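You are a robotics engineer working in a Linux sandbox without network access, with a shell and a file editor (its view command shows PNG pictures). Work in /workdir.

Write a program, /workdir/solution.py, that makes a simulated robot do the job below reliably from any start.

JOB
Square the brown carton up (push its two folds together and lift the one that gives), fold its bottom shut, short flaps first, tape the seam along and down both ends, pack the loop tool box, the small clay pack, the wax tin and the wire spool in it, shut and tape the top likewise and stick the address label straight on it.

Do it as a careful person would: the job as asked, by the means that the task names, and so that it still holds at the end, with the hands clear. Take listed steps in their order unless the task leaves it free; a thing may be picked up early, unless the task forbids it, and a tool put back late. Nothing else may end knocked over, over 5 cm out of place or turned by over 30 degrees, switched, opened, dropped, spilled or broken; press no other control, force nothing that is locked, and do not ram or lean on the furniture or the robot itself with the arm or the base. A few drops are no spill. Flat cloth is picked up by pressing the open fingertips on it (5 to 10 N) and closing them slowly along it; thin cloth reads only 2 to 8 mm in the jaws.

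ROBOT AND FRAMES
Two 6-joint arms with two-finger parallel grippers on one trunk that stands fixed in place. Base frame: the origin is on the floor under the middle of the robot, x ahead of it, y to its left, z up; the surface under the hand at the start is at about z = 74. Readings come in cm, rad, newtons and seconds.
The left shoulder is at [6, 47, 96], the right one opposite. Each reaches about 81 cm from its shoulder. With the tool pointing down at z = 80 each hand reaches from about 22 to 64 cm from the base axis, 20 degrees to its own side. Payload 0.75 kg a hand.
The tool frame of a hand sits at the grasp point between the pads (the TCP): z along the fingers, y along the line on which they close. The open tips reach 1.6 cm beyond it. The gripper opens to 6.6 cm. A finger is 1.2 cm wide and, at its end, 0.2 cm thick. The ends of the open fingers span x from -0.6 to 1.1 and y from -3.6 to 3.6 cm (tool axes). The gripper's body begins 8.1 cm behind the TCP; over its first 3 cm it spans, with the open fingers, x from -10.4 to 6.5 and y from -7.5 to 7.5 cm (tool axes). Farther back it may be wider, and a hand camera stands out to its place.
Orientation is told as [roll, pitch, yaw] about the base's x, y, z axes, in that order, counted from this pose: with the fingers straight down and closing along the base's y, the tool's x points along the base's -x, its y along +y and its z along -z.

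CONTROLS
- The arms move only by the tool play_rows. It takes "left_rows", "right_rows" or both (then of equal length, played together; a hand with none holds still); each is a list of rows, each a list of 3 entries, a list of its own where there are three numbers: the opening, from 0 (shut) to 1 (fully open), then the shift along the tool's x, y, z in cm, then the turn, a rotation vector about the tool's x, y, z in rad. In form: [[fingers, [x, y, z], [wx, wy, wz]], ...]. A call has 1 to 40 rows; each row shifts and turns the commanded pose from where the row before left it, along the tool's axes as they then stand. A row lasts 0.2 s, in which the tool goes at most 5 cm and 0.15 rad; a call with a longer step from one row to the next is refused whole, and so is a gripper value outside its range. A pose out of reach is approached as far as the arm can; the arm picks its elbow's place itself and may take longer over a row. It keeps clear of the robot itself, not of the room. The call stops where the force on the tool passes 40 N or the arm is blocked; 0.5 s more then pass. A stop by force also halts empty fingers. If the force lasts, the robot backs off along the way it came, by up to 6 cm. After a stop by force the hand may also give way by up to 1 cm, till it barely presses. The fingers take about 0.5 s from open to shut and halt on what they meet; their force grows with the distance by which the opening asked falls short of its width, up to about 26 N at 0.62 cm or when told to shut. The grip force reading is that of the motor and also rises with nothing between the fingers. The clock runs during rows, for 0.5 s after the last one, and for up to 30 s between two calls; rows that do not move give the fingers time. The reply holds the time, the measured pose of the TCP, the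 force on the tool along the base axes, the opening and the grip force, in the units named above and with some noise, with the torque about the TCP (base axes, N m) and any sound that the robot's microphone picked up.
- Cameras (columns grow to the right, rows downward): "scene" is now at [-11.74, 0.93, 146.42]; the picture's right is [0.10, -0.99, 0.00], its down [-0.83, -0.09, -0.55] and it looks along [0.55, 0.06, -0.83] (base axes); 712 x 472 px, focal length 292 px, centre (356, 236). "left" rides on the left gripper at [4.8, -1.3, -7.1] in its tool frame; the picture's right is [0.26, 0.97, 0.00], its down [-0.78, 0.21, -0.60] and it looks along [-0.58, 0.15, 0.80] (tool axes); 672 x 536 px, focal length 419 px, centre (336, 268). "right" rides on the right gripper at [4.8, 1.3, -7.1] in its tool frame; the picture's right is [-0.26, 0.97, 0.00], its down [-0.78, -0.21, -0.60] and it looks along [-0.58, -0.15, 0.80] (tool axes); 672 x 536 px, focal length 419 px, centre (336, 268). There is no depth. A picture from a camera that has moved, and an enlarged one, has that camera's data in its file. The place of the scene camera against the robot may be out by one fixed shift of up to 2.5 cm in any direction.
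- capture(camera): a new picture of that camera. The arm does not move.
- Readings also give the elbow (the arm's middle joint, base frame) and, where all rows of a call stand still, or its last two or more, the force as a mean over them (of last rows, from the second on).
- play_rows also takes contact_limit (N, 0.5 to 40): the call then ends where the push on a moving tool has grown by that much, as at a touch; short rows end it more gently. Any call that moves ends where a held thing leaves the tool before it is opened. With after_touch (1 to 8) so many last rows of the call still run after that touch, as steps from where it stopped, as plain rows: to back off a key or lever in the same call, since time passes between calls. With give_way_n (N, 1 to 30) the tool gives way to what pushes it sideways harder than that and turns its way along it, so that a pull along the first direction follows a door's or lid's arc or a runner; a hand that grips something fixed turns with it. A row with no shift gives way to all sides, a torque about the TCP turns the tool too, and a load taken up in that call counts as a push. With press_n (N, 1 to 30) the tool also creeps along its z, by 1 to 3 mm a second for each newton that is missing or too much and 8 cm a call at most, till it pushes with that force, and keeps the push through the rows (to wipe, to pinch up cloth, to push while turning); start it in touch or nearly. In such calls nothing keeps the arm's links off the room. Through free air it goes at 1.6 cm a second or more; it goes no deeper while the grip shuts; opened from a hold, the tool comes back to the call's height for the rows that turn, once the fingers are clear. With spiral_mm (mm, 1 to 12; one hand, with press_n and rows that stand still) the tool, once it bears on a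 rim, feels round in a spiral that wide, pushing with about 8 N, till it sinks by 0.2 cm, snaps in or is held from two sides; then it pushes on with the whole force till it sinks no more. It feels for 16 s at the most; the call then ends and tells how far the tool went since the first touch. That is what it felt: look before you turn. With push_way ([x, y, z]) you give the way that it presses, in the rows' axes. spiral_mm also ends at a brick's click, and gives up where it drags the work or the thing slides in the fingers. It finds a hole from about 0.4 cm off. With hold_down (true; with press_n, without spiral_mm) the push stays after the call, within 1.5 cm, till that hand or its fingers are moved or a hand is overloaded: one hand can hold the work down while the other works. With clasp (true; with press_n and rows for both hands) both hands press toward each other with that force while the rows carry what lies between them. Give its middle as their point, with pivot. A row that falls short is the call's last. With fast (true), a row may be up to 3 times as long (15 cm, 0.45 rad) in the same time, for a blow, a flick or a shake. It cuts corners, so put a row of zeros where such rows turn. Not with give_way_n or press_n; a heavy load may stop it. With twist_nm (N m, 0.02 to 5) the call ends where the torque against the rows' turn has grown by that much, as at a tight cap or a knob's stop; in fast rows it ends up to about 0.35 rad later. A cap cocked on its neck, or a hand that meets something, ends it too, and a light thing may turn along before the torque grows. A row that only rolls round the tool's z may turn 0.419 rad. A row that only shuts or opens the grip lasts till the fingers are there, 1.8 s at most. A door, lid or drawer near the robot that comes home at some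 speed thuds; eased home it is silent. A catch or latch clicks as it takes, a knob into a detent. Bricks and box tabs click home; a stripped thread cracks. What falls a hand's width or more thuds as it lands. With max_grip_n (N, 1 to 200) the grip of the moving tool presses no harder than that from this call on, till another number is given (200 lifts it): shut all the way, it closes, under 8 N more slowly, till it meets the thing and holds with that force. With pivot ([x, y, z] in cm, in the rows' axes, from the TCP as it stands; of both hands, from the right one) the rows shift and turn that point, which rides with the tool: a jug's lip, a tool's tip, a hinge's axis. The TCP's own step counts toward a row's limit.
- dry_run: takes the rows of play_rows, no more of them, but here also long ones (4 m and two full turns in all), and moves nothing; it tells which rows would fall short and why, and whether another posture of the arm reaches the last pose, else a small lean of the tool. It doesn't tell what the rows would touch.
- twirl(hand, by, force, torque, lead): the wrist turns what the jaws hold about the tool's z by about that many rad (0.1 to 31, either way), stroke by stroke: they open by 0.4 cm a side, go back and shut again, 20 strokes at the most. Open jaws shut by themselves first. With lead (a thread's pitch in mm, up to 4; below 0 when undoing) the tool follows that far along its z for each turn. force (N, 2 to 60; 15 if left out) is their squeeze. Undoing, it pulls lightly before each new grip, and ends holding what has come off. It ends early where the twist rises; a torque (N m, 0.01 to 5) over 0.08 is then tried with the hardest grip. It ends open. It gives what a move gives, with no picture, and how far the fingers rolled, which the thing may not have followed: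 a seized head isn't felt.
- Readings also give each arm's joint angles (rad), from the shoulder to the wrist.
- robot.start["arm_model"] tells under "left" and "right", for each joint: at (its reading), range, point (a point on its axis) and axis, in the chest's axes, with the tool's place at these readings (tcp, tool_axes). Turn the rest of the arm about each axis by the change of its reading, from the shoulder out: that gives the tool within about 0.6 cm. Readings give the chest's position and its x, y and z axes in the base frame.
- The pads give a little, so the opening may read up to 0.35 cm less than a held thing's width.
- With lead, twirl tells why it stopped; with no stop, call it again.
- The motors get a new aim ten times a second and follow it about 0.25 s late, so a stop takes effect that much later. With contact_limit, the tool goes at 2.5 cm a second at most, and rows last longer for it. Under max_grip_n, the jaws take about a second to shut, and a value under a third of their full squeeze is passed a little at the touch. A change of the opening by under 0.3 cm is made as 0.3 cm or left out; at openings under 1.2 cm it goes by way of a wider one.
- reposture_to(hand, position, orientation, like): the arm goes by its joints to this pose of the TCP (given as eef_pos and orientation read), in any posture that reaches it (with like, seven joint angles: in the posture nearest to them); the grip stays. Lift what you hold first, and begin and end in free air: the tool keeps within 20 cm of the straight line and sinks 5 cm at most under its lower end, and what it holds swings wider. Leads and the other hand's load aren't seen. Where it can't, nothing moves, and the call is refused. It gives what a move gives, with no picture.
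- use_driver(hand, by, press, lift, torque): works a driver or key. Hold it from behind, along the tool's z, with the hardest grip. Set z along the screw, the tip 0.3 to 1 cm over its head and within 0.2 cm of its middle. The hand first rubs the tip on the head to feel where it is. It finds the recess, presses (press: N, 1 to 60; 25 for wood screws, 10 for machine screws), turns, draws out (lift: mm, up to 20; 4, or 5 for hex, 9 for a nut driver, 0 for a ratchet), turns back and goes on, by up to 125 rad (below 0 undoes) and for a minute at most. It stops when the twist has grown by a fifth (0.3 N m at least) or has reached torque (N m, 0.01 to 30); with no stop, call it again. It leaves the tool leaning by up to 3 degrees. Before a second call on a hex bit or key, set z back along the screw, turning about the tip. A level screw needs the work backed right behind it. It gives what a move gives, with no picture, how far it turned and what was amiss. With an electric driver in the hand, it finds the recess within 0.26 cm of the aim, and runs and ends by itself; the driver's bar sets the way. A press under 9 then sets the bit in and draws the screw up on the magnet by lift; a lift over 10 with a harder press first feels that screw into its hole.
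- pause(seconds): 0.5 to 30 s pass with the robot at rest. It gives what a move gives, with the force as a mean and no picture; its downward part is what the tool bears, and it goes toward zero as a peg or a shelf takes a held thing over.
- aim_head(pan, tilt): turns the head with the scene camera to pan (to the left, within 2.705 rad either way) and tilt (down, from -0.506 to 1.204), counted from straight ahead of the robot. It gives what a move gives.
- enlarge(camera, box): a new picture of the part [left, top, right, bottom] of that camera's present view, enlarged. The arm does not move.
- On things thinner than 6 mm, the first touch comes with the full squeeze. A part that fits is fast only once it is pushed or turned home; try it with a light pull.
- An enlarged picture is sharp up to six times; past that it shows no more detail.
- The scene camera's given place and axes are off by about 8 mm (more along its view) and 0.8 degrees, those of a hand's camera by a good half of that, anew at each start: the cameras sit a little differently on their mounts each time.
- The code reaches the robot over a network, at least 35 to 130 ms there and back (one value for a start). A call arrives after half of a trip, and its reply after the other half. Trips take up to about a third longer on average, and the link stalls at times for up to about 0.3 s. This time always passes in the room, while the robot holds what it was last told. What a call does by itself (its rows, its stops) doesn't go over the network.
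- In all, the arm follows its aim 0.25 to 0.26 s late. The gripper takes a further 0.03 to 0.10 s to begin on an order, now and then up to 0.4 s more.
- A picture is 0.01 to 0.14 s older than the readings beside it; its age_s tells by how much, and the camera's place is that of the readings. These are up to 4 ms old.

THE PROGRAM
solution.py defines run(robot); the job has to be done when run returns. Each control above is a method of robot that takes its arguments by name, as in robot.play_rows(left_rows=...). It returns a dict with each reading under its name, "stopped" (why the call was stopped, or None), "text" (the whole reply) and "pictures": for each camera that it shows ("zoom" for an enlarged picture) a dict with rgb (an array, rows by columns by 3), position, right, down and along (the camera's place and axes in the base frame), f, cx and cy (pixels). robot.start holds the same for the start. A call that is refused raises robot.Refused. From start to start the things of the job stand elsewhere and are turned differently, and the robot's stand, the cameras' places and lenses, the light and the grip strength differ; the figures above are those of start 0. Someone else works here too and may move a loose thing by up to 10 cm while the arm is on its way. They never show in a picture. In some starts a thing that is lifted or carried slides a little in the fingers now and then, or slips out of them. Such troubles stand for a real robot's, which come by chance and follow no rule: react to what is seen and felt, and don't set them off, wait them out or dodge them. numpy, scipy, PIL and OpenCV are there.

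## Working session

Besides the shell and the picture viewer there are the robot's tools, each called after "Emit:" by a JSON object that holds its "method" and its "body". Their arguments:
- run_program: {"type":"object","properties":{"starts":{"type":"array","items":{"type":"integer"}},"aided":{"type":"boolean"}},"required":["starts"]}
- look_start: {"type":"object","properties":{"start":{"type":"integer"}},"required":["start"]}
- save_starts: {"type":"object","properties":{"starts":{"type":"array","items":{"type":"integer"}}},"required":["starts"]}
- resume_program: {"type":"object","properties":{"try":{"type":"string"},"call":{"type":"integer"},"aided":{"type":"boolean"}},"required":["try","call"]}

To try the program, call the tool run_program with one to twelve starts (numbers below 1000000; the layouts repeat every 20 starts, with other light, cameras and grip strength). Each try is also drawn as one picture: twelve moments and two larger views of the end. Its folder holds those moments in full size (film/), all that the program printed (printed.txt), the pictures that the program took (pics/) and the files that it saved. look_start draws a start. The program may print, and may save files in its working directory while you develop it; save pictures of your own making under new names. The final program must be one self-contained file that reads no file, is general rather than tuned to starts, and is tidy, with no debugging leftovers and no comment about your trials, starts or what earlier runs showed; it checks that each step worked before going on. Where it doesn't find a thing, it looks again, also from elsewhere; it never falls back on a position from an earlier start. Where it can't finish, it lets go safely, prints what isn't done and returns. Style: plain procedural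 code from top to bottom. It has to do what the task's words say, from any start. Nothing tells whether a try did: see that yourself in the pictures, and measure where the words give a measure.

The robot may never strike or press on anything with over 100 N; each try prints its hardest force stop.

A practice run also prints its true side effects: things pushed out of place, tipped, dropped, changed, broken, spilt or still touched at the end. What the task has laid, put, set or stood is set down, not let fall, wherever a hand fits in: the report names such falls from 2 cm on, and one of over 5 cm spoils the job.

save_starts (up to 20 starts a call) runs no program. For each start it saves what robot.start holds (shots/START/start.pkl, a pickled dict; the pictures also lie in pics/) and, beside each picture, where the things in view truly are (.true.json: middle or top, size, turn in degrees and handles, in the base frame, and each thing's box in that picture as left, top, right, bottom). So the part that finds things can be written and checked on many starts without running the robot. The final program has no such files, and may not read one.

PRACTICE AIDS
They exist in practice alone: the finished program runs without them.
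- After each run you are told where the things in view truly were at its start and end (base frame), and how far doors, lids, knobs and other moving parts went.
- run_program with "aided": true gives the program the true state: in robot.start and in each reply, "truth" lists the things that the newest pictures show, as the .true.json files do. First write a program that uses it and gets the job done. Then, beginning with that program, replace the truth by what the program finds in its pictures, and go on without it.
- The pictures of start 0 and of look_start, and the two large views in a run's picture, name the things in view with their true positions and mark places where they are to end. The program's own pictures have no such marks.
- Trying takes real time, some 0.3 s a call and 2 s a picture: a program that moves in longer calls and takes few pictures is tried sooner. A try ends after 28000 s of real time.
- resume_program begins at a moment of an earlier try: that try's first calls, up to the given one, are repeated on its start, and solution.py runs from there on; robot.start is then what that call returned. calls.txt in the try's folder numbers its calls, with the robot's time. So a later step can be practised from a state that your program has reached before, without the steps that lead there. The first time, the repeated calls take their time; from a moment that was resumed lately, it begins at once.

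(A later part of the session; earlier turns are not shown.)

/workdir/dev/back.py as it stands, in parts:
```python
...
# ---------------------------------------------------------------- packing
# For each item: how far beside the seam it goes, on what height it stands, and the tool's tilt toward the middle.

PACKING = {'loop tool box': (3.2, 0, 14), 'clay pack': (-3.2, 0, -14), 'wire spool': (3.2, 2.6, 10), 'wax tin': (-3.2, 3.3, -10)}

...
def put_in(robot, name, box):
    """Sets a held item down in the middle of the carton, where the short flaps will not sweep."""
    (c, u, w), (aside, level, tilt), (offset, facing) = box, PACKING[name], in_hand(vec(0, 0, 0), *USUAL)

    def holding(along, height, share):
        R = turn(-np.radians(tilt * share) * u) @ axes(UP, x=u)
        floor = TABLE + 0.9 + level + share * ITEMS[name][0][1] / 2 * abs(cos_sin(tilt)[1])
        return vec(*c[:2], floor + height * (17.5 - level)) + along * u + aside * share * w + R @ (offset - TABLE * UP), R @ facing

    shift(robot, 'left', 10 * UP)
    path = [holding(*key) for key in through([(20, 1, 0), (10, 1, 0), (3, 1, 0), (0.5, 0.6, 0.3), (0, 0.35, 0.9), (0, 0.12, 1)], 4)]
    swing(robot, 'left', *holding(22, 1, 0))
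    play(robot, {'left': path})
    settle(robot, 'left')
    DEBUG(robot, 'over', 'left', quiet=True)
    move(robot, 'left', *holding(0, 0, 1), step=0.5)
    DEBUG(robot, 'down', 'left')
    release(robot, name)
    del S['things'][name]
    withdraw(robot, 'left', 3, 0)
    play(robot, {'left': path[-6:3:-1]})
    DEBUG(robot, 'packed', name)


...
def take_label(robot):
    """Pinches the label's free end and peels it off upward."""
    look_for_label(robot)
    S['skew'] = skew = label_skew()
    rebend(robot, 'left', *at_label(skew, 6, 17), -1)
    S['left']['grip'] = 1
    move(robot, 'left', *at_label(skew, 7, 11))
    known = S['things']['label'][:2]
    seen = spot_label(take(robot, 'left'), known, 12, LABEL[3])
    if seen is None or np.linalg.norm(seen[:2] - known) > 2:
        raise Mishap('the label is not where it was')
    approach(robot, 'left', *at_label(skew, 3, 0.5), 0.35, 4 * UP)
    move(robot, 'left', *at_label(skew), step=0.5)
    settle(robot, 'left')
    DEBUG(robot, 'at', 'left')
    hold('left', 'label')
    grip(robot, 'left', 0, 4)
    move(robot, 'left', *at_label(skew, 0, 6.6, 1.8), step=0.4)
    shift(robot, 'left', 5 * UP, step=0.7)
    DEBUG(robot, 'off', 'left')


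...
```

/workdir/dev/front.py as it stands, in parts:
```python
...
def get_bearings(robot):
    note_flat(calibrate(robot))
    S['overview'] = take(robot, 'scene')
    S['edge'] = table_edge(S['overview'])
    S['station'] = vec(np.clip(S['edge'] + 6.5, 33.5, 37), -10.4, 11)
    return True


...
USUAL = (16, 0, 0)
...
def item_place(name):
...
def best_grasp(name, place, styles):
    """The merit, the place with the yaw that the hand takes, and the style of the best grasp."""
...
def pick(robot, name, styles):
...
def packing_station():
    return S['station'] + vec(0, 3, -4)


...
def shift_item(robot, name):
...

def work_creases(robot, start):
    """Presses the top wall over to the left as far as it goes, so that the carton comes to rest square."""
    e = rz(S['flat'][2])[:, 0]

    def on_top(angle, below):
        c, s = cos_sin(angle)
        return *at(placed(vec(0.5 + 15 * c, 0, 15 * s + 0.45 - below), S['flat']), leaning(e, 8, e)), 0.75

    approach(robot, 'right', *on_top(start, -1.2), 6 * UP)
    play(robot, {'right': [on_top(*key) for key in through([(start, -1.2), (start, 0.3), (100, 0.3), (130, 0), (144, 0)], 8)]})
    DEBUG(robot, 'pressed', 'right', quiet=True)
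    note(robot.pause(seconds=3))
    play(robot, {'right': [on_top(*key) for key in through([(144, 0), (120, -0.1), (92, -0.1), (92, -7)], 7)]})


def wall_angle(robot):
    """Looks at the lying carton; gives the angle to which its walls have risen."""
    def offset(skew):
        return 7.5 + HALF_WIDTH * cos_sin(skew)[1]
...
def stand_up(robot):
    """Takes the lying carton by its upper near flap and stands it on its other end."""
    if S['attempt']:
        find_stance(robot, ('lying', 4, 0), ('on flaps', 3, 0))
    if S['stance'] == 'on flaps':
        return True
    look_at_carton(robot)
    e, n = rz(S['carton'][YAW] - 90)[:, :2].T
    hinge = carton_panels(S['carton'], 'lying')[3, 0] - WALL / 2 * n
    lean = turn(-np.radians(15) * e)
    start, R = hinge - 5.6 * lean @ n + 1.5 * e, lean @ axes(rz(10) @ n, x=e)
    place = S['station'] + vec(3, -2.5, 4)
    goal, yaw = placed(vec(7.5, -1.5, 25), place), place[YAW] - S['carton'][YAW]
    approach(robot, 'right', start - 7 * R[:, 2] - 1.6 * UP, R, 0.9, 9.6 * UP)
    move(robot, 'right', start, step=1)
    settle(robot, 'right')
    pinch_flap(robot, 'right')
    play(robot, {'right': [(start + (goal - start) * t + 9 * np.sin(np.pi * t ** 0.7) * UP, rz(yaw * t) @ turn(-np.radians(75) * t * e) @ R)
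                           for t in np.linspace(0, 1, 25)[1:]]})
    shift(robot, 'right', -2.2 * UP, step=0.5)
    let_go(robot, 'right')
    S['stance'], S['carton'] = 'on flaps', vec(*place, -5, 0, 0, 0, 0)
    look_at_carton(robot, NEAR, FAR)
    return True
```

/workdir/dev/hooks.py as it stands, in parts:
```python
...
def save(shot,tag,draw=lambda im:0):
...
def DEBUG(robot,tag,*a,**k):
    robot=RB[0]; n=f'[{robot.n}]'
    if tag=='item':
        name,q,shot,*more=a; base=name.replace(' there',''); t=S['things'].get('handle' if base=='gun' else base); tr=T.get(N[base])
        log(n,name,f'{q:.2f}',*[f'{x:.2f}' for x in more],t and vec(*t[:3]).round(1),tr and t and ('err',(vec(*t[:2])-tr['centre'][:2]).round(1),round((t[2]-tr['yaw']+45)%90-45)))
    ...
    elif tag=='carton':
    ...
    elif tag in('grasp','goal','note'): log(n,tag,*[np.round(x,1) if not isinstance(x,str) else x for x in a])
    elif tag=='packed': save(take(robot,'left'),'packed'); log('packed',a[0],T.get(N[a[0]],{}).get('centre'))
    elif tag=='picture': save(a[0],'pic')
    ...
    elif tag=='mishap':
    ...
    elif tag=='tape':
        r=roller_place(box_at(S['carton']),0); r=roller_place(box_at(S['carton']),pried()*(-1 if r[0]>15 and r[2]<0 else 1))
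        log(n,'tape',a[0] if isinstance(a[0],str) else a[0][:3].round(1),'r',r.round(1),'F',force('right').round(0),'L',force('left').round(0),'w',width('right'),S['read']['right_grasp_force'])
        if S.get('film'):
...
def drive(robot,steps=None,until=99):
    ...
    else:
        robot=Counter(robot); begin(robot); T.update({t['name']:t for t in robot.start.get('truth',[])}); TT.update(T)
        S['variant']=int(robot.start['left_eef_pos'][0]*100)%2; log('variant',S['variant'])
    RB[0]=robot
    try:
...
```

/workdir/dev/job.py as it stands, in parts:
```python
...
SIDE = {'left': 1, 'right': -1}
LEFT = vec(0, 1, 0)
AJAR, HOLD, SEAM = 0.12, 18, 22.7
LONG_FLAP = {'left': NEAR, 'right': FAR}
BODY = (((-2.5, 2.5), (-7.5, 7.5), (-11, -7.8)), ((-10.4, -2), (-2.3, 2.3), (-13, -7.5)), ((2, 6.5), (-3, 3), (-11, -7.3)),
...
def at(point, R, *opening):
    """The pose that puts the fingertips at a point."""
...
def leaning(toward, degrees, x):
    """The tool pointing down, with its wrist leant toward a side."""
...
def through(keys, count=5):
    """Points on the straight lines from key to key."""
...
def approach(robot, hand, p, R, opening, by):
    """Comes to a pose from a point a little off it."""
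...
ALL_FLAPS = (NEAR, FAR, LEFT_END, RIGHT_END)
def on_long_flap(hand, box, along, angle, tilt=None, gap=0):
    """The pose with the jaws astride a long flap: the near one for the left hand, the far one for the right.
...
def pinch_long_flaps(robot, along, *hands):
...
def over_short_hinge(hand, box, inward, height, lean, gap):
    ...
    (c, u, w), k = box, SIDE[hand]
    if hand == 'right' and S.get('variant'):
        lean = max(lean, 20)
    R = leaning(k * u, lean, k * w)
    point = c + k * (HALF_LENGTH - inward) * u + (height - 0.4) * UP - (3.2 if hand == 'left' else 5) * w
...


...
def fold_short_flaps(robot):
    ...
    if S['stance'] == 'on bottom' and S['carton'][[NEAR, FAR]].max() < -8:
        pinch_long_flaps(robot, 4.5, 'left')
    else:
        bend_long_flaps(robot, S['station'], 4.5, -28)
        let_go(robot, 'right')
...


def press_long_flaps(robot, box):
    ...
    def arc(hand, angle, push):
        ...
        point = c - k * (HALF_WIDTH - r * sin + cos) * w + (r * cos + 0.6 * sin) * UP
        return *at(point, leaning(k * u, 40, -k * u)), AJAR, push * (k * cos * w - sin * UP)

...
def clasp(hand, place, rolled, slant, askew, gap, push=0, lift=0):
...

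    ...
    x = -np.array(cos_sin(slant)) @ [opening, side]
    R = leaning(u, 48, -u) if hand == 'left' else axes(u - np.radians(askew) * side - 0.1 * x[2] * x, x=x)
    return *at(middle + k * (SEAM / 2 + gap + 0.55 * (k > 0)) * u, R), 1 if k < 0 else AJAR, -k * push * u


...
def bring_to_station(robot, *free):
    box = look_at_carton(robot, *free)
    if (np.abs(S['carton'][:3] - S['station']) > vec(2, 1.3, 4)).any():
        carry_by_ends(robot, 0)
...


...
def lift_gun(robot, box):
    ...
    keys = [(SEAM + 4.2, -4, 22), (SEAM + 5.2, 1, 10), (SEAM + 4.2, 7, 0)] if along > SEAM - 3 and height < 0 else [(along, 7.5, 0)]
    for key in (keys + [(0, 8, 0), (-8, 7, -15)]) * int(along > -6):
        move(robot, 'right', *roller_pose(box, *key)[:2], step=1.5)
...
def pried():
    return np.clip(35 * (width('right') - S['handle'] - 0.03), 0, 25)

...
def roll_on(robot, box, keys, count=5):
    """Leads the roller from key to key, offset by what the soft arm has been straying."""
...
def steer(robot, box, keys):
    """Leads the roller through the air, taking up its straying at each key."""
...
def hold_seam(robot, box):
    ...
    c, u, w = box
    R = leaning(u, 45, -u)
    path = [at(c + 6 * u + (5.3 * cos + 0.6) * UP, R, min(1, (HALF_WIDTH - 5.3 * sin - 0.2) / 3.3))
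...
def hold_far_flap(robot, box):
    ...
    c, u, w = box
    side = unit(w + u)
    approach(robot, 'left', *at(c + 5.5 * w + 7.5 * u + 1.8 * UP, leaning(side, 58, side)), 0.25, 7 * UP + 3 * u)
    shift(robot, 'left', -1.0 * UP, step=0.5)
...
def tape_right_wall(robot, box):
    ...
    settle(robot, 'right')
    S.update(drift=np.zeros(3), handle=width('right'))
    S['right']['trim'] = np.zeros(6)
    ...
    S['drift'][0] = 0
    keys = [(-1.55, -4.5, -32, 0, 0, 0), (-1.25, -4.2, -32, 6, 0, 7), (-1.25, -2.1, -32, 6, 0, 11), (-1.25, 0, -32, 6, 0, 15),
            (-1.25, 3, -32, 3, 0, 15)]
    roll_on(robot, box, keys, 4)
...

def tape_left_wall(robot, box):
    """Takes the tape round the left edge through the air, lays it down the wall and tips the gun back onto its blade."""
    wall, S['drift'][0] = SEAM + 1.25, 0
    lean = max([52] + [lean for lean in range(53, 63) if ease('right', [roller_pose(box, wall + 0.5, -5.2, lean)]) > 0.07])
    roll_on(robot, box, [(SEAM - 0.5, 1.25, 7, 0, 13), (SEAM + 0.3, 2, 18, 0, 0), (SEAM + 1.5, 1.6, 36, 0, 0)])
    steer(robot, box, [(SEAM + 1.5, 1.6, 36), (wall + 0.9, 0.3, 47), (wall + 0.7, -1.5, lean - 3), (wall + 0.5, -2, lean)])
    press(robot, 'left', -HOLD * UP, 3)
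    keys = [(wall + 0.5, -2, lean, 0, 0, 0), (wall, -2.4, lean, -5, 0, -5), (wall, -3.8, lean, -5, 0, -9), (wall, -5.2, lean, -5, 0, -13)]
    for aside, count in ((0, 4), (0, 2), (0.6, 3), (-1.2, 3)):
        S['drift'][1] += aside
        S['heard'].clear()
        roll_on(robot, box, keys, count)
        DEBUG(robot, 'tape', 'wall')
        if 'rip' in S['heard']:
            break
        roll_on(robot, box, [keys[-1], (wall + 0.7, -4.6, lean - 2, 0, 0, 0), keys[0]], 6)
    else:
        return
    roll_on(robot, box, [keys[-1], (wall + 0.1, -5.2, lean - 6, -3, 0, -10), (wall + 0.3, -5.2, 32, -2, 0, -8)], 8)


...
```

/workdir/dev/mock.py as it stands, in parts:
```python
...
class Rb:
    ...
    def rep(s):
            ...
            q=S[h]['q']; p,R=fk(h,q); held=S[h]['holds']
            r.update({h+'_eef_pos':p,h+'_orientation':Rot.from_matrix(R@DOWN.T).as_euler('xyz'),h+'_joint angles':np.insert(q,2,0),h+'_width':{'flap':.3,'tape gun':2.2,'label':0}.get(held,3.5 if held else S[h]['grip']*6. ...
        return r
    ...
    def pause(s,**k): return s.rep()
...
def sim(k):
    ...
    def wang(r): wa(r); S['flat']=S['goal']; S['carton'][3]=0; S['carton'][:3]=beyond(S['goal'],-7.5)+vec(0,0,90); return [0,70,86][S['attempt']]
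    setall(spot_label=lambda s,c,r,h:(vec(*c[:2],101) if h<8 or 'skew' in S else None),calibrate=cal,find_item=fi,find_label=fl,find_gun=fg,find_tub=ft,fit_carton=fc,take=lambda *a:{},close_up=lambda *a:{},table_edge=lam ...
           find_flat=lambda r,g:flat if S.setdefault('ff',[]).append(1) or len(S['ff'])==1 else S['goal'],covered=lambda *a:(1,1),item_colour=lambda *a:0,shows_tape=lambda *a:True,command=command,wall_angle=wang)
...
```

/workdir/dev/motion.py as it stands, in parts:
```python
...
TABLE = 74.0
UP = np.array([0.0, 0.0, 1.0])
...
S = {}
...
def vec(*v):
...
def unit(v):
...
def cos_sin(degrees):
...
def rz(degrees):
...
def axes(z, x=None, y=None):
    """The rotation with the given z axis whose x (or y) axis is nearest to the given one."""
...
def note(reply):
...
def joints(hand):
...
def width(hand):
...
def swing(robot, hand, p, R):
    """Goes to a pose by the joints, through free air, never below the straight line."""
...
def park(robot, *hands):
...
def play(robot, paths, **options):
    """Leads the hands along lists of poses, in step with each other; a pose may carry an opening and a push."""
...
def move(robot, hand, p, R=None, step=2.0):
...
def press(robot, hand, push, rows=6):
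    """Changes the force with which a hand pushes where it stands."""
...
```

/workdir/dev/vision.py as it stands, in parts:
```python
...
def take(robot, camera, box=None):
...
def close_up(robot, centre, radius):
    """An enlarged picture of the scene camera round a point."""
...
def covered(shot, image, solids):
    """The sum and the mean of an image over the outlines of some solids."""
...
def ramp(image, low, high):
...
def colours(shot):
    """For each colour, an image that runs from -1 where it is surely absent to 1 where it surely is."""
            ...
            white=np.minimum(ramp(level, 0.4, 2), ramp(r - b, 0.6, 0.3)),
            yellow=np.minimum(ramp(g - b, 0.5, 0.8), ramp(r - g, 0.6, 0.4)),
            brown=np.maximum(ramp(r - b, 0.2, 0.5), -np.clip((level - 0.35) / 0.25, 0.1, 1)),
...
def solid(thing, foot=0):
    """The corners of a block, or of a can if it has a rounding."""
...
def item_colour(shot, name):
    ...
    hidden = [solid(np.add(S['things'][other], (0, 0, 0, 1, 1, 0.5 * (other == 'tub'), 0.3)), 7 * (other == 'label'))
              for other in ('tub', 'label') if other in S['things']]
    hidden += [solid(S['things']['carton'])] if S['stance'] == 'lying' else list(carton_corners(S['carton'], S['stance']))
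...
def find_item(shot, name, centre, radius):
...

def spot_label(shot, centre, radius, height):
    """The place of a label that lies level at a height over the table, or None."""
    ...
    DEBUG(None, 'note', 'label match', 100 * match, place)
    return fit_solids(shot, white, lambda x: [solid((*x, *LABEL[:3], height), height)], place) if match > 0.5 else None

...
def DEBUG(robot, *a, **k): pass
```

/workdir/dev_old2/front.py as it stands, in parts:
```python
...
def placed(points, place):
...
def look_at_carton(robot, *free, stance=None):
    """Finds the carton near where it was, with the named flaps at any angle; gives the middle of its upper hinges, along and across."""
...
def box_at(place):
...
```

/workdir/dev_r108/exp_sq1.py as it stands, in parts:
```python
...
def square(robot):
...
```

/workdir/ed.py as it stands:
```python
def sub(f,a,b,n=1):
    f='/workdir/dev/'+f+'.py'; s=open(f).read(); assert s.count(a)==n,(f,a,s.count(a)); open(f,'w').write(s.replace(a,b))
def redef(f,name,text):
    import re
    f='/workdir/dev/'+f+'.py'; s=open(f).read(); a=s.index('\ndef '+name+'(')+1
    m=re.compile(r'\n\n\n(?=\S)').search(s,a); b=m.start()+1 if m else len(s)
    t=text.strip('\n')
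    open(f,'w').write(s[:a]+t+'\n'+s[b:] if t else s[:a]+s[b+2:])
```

```bash
cd /workdir && cp -r dev dev_r112 && cat > /tmp/e.py <<'E'
from ed import *
# creases
redef('front','work_creases','''
def work_creases(robot, start):
    """With the upper right fold between the open jaws, leans the walls over as far as they go, so that they come to rest square."""
    e, n = rz(S['flat'][2])[:, :2].T

    def astride(angle, beside, below):
        lean, gap = np.interp(angle, [100, 144], [36, 15]), 3.5
        (c, s), (_, top), (_, side) = cos_sin(angle), cos_sin(angle + lean), cos_sin(lean)
        point = vec(3.7 + 15 * c + beside, 0, 15 * s + 0.45 - below) - gap / 2 / s * vec(top + side * c, 0, side * s)
        return at(placed(point, S['flat']), leaning(e, lean, -n), gap / 6.6)

    approach(robot, 'right', *astride(start, 1.5, -1.2), 6 * UP)
    keys = [(start, 1.5, -1.2), (start + 5, 0, -0.7), (100, 0, -0.6), (120, 0, 0), (144, 0, 0.1)]
    play(robot, {'right': [astride(*key) for key in through(keys, 8)]})
    DEBUG(robot, 'pressed', 'right')
    note(robot.pause(seconds=3))
    play(robot, {'right': [astride(*key) for key in through([keys[-1], (120, 0, -0.2), (90, 0.5, -0.7), (90, 3, -7)], 7)]})
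''')
# packed check
sub('vision',"            yellow=np","            pale=np.minimum(np.minimum(ramp(r - b, 0.6, 0.4), -green), ramp(shot['rgb'].mean(2), 40, 80)),\n            yellow=np")
sub('vision',"for other in ('tub', 'label') if","for other in ('tub', 'label', 'roll', 'handle') if")
sub('back',"    del S['things'][name]\n","")
sub('back',"    DEBUG(robot, 'packed', name)\n","")
redef('back','pack','''
def is_packed(robot, name):
    """Looks into the carton from the left hand for a fair patch of an item's colour."""
    c, u, w = box_at(S['carton'])
    move(robot, 'left', *at(c + 5 * u + 12 * UP, axes(-UP, x=u)))
    shot = take(robot, 'left')
    inside = solid((*S['carton'][:3], WIDTH - 1, LENGTH - 3, 0, 4), 4)
    share = covered(shot, np.float32(colours(shot)[PACKING[name][3]] > 0.5), [inside])[1]
    DEBUG(robot, 'packed', name, shot, share)
    if share > 0.025:
        del S['things'][name]
    return share > 0.025


def pack(robot, name):
    box = look_at_carton(robot, *ALL_FLAPS)
    if not find_item(close_up(robot, vec(*item_place(name)[:2], TABLE + 2), 19), name, item_place(name), 13):
        swing(robot, 'left', *at(box[0] + 22 * box[1] + 14 * UP, axes(-UP, x=box[1])))
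        if is_packed(robot, name):
            return True
        park(robot, 'left')
    if best_grasp(name, item_place(name), [USUAL])[0] < 0:
        shift_item(robot, name)
        return False
    pick(robot, name, [USUAL])
    put_in(robot, name, box)
    return is_packed(robot, name)
''')
sub('back',"and the tool's tilt toward the middle.","the tool's tilt toward the middle and its colour in there.")
sub('back',"PACKING = {'loop tool box': (3.2, 0, 14), 'clay pack': (-3.2, 0, -14), 'wire spool': (3.2, 2.6, 10), 'wax tin': (-3.2, 3.3, -10)}",
"PACKING = {'loop tool box': (3.2, 0, 14, 'green'), 'clay pack': (-3.2, 0, -14, 'pale'),\n           'wire spool': (3, 2.6, 10, 'blue'), 'wax tin': (-3.2, 3.3, -10, 'red')}")
sub('back',"(aside, level, tilt), (offset","(aside, level, tilt, _), (offset")
sub('hooks',"save(take(robot,'left'),'packed'); log('packed',a[0],","save(a[1],'packed'); log('packed',a[0],round(a[2],3),{n:round(covered(a[1],np.float32(colours(a[1])[v[3]]>.5),[solid((*S['carton'][:3],14,19,0,4),4)])[1],3) for n,v in PACKING.items()},")
sub('hooks',"; log('variant',S['variant'])","")
# nip
sub('job',"""    if hand == 'right' and S.get('variant'):
        lean = max(lean, 20)
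    R = leaning(k * u, lean, k * w)""","""    R = leaning(k * u, max(lean, 22 * (hand == 'right')), k * w)""")
sub('job',"""        pinch_long_flaps(robot, 4.5, 'left')
""","""        pinch_long_flaps(robot, 4.5, 'left')
        play(robot, {'left': [on_long_flap('left', box, 4.5, angle) for angle in np.linspace(S['carton'][NEAR], -32, 6)]})
""")
# taping
sub('job',"""    side = unit(w + u)
    approach(robot, 'left', *at(c + 5.5 * w + 7.5 * u + 1.8 * UP, leaning(side, 58, side)), 0.25, 7 * UP + 3 * u)""",
"""    side = np.array(cos_sin(55)) @ [w, u]
    approach(robot, 'left', *at(c + 6.2 * w + 9.2 * u + 1.8 * UP, leaning(side, 64, side)), 0.25, 7 * UP + 3 * u)""")
sub('job',"""    S.update(drift=np.zeros(3), handle=width('right'))""","""    S.update(drift=np.zeros(3), handle=width('right'), twist=600 / np.clip(S['read']['right_grasp_force'], 20, 34))""")
sub('job',"""    keys = [(-1.55, -4.5, -32, 0, 0, 0), (-1.25, -4.2, -32, 6, 0, 7), (-1.25, -2.1, -32, 6, 0, 11), (-1.25, 0, -32, 6, 0, 15),
            (-1.25, 3, -32, 3, 0, 15)]""","""    twist = S['twist'] - 5
    keys = [(-1.55, -4.5, -32, 0, 0, 0), (-1.25, -4.4, -32, 6, 0, 0.8 * twist), (-1.25, -2.1, -32, 6, 0, twist),
            (-1.25, 0, -32, 6, 0, twist), (-1.25, 3, -32, 3, 0, 15)]""")
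redef('job','tape_left_wall','''
def tape_left_wall(robot, box):
    """Takes the tape round the left edge through the air, lays it down the wall and tips the gun back onto its blade."""
    wall, lean, twist, S['drift'][0] = SEAM + 1.25, 55, -S['twist'], 0
    roll_on(robot, box, [(SEAM - 0.5, 1.25, 7, 0, 13), (SEAM + 0.3, 2, 18, 0, 0), (SEAM + 1.5, 1.6, 36, 0, 0)])
    steer(robot, box, [(SEAM + 1.5, 1.6, 36), (wall + 0.9, 0.3, 47), (wall + 0.7, -1.5, lean - 2), (wall + 0.5, -2, lean)])
    press(robot, 'left', -HOLD * UP, 3)
    keys = [(wall + 0.5, -2, lean, 0, 0, 0), (wall, -2.3, lean, -5, 0, 0.8 * twist), (wall, -3.6, lean, -5, 0, twist),
            (wall, -5.2, lean, -5, 0, twist)]
    for aside in (0, 0.6, -1.2):
        S['drift'][1] += aside
        S['heard'].clear()
        roll_on(robot, box, keys)
        DEBUG(robot, 'tape', 'wall')
        if 'rip' in S['heard'] or aside < 0:
            break
        roll_on(robot, box, [keys[-1], (wall + 0.7, -4.6, lean, 0, 0, 0), keys[0]], 6)
    roll_on(robot, box, [keys[-1], (wall + 0.1, -5.2, lean - 6, -3, 0, 0.7 * twist), (wall + 0.3, -5.2, 32, -2, 0, -8)], 8)
    DEBUG(robot, 'tape', 'cut')
''')
sub('job',"35 * (width('right') - S['handle'] - 0.03), 0, 25)","35 * (width('right') - S['handle'] - 0.03), 0, 22)")
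sub('job',"vec(2, 1.3, 4)).any()","vec(2, 1.3, 3.3)).any()")
sub('front',"-10.4, 11)","-10.4, 15)")
sub('front',"S['station'] + vec(0, 3, -4)","S['station'] + vec(0, 3, -8)")
sub('front',"S['station'] + vec(3, -2.5, 4)","S['station'] + vec(3, -2.5, 0)")
sub('hooks',"'w',width('right'),","'w',width('right'),'q',joints('right').round(1),")
E
PYTHONPATH=/workdir python3 /tmp/e.py; sed -i "s/setall(spot_label=/setall(colours=lambda s:__import__('collections').defaultdict(lambda:np.ones(3)),spot_label=/; s/h+'_width':/h+'_grasp_force':22,h+'_width':/" dev/mock.py; for y in 11 15 18; do sed -i -E "s/-10.4, [0-9]+\)/-10.4, $y)/" dev/front.py; echo yaw $y; python3 dev/mock.py "[2,6,4]"; done; sed -i -E "s/-10.4, [0-9]+\)/-10.4, 15)/" dev/front.py
```

```text
yaw 11
The carton is packed, taped and labelled.
2 calls 456 rows 4403 skew -15 park/l:reach-0.19 is_packed/l:reach-0.25
The carton is packed, taped and labelled.
6 calls 456 rows 4391 skew 0 park/l:reach-0.09 press_long_flaps/l:hi50.06 is_packed/l:reach-0.16
The carton is packed, taped and labelled.
4 calls 471 rows 4527 skew 0 park/l:reach-0.09 press_long_flaps/l:hi50.06 is_packed/l:reach-0.16
yaw 15
The carton is packed, taped and labelled.
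2 calls 456 rows 4426 skew -15 park/l:reach-0.19 press_long_flaps/l:hi50.02 tape_right_wall/r:lo30.07 lift_gun/r:lo30.01 is_packed/l:reach-0.25
The carton is packed, taped and labelled.
6 calls 456 rows 4416 skew 0 park/l:reach-0.03 press_long_flaps/l:hi5-0.06 hold_seam/l:sing0.07 lift_left_hand/l:sing0.07 carry_by_ends/l:sing0.05 is_packed/l:reach-0.09
The carton is packed, taped and labelled.
4 calls 471 rows 4549 skew 0 park/l:reach-0.03 press_long_flaps/l:hi5-0.06 hold_seam/l:sing0.07 lift_left_hand/l:sing0.07 carry_by_ends/l:sing0.05 is_packed/l:reach-0.09
yaw 18
The carton is packed, taped and labelled.
2 calls 456 rows 4454 skew 0 park/l:reach-0.19 let_go/r:reach0.05 press_long_flaps/l:hi5-0.06 hold_seam/l:sing0.08 tape_right_wall/r:lo3-0.03 lift_left_hand/l:sing0.08 lift_gun/r:spin-1.00 return_gun/r:spin-1.00 carry_by_ends/l:sing0.04 is_packed/l:reach-0.25
The carton is packed, taped and labelled.
6 calls 458 rows 4494 skew 0 park/l:reach-0.00 press_long_flaps/l:spin-1.00 hold_seam/l:sing0.01 tape_right_wall/r:lo30.03 lift_left_hand/l:sing0.01 lift_gun/r:lo3-0.05 carry_by_ends/l:sing-0.02 is_packed/l:reach-0.06
The carton is packed, taped and labelled.
4 calls 473 rows 4640 skew 0 park/l:reach-0.00 press_long_flaps/l:spin-1.00 hold_seam/l:sing0.01 tape_right_wall/r:lo30.03 lift_left_hand/l:sing0.01 lift_gun/r:lo3-0.05 return_gun/r:lo30.05 carry_by_ends/l:sing-0.02 is_packed/l:reach-0.06
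```

```bash
cd /workdir && cat > /tmp/e.py <<'E'
from ed import *
sub('back',"""    c, u, w = box_at(S['carton'])
    move(robot, 'left', *at(c + 5 * u + 12 * UP, axes(-UP, x=u)))
""","""    move(robot, 'left', *over_carton(7.5))
""")
sub('back',"def is_packed(","""def over_carton(along):
    c, u, _ = box_at(S['carton'])
    return at(c + along * u + 10.5 * UP, leaning(u, 14, u))


def is_packed(""")
sub('back',"*at(box[0] + 22 * box[1] + 14 * UP, axes(-UP, x=box[1])))","*over_carton(22))")
sub('front',"-10.4, 15)","-10.4, 13.5)")
sub('front',"S['station'] + vec(0, 3, -8)","S['station'] + vec(0, 3, -6.5)")
sub('front',"S['station'] + vec(3, -2.5, 0)","S['station'] + vec(3, -2.5, 1.5)")
sub('job',"vec(2, 1.3, 3.3)).any()","vec(2, 1.3, 3)).any()")
sub('job',"LEFT = vec(0, 1, 0)\n","LEFT = vec(0, 1, 0)\nABEAM = rz(8) @ LEFT\n")
sub('job',"leaning(k * u, 40, -k * u)), AJAR","leaning(k * ABEAM, 40, -k * ABEAM)), AJAR")
sub('job',"R = leaning(u, 45, -u)","R = leaning(ABEAM, 45, -ABEAM)")
sub('job',"R = leaning(u, 48, -u) if","R = leaning(ABEAM, 48, -ABEAM) if")
E
PYTHONPATH=/workdir python3 /tmp/e.py; for y in 10.5 16.5 13.5; do sed -i -E "s/-10.4, [0-9.]+\)/-10.4, $y)/" dev/front.py; echo yaw $y; python3 dev/mock.py "[2,6]" | grep -v "^The carton is"; done; grep -n "\-10.4," dev/front.py; grep -B12 "label is not where" runs/112_start30/log.txt | grep -v "^\[.*at \|where\|STOP" | cut -c1-150 | head -30
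```

```text
yaw 10.5
2 calls 456 rows 4379 skew -15 
6 calls 456 rows 4366 skew 0 
yaw 16.5
2 calls 456 rows 4391 skew 0 let_go/r:reach0.05 tape_right_wall/r:lo30.02 lift_gun/r:lo3-0.05 return_gun/r:lo30.04
6 calls 456 rows 4396 skew 0 lift_gun/r:lo30.02
yaw 13.5
2 calls 456 rows 4386 skew -15 
6 calls 456 rows 4382 skew 0 
24:    S['station'] = vec(np.clip(S['edge'] + 6.5, 33.5, 37), -10.4, 13.5)
[743] carton [ 33.7 -10.6  11.2   1.7  90.   90.   90.   90. ] 0.58 1.00 
[744] note tint [3.3 3.2 3.2 3.2 3.2 3.3 3.2 3.3 3.3]
[747] note tint [1.7 1.6 1.5]
[751] note tint [2.9 3.1 3.1]
== done 16 tape the top tries 1 call 752 t 1626.0 gun [44.7, -43.3] 7.0
[755] carton [ 33.7 -10.6  11.2   1.7  90.   90.   90.   90. ] 0.58 1.00 
[756] label true ([56.8, 20.9, 81.5], -91.0) -79.0
[756] note label match 0.0 [ 29.7  -8.6 -50. ]
[759] note label match 93.3 [56.2 21.2  0. ]
[759] label 1.00 [56.2 21.2 -0.8] ('err', array([-0.6,  0.3]), 0)
[759] note skews [3.  2.8 1.4 1.1]
[763] note label match 44.9 [56.2 21.2  0. ]
[782] carton [ 33.7 -10.6  11.2   1.7  90.   90.   90.   90. ] 0.58 1.00 
[783] label true ([56.8, 20.9, 81.5], -91.0) -79.0
[783] note label match 0.0 [ 30.2 -11.1 -50. ]
[786] note label match 93.2 [56.2 21.2  0. ]
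[786] label 1.00 [56.2 21.2 -0.8] ('err', array([-0.6,  0.3]), 0)
[786] note skews [3.  2.8 1.4 1.1]
[790] note label match 23.6 [56.2 21.2  0. ]
```

```bash
cd /workdir && cat > /tmp/e.py <<'E'
from ed import *
sub('vision',"def spot_label(shot, centre, radius, height):","def spot_label(shot, centre, radius, height, least=0.5):")
sub('vision',"place) if match > 0.5 else None","place) if match > least else None")
sub('back',"known, 12, LABEL[3])","known, 12, LABEL[3], 0.15)")
sub('job',"(-8, 7, -15)]","(-8, 7, -8)]")
E
PYTHONPATH=/workdir python3 /tmp/e.py; sed -i 's/spot_label=lambda s,c,r,h:/spot_label=lambda s,c,r,h,*a:/' dev/mock.py; python3 dev/mock.py "[2,6]"; cat solution.py
```

```text
The carton is packed, taped and labelled.
2 calls 456 rows 4386 skew -15 
The carton is packed, taped and labelled.
6 calls 456 rows 4382 skew 0 
import sys; sys.path.insert(0,'/workdir/dev')
from hooks import *
def run(robot): drive(robot)
```

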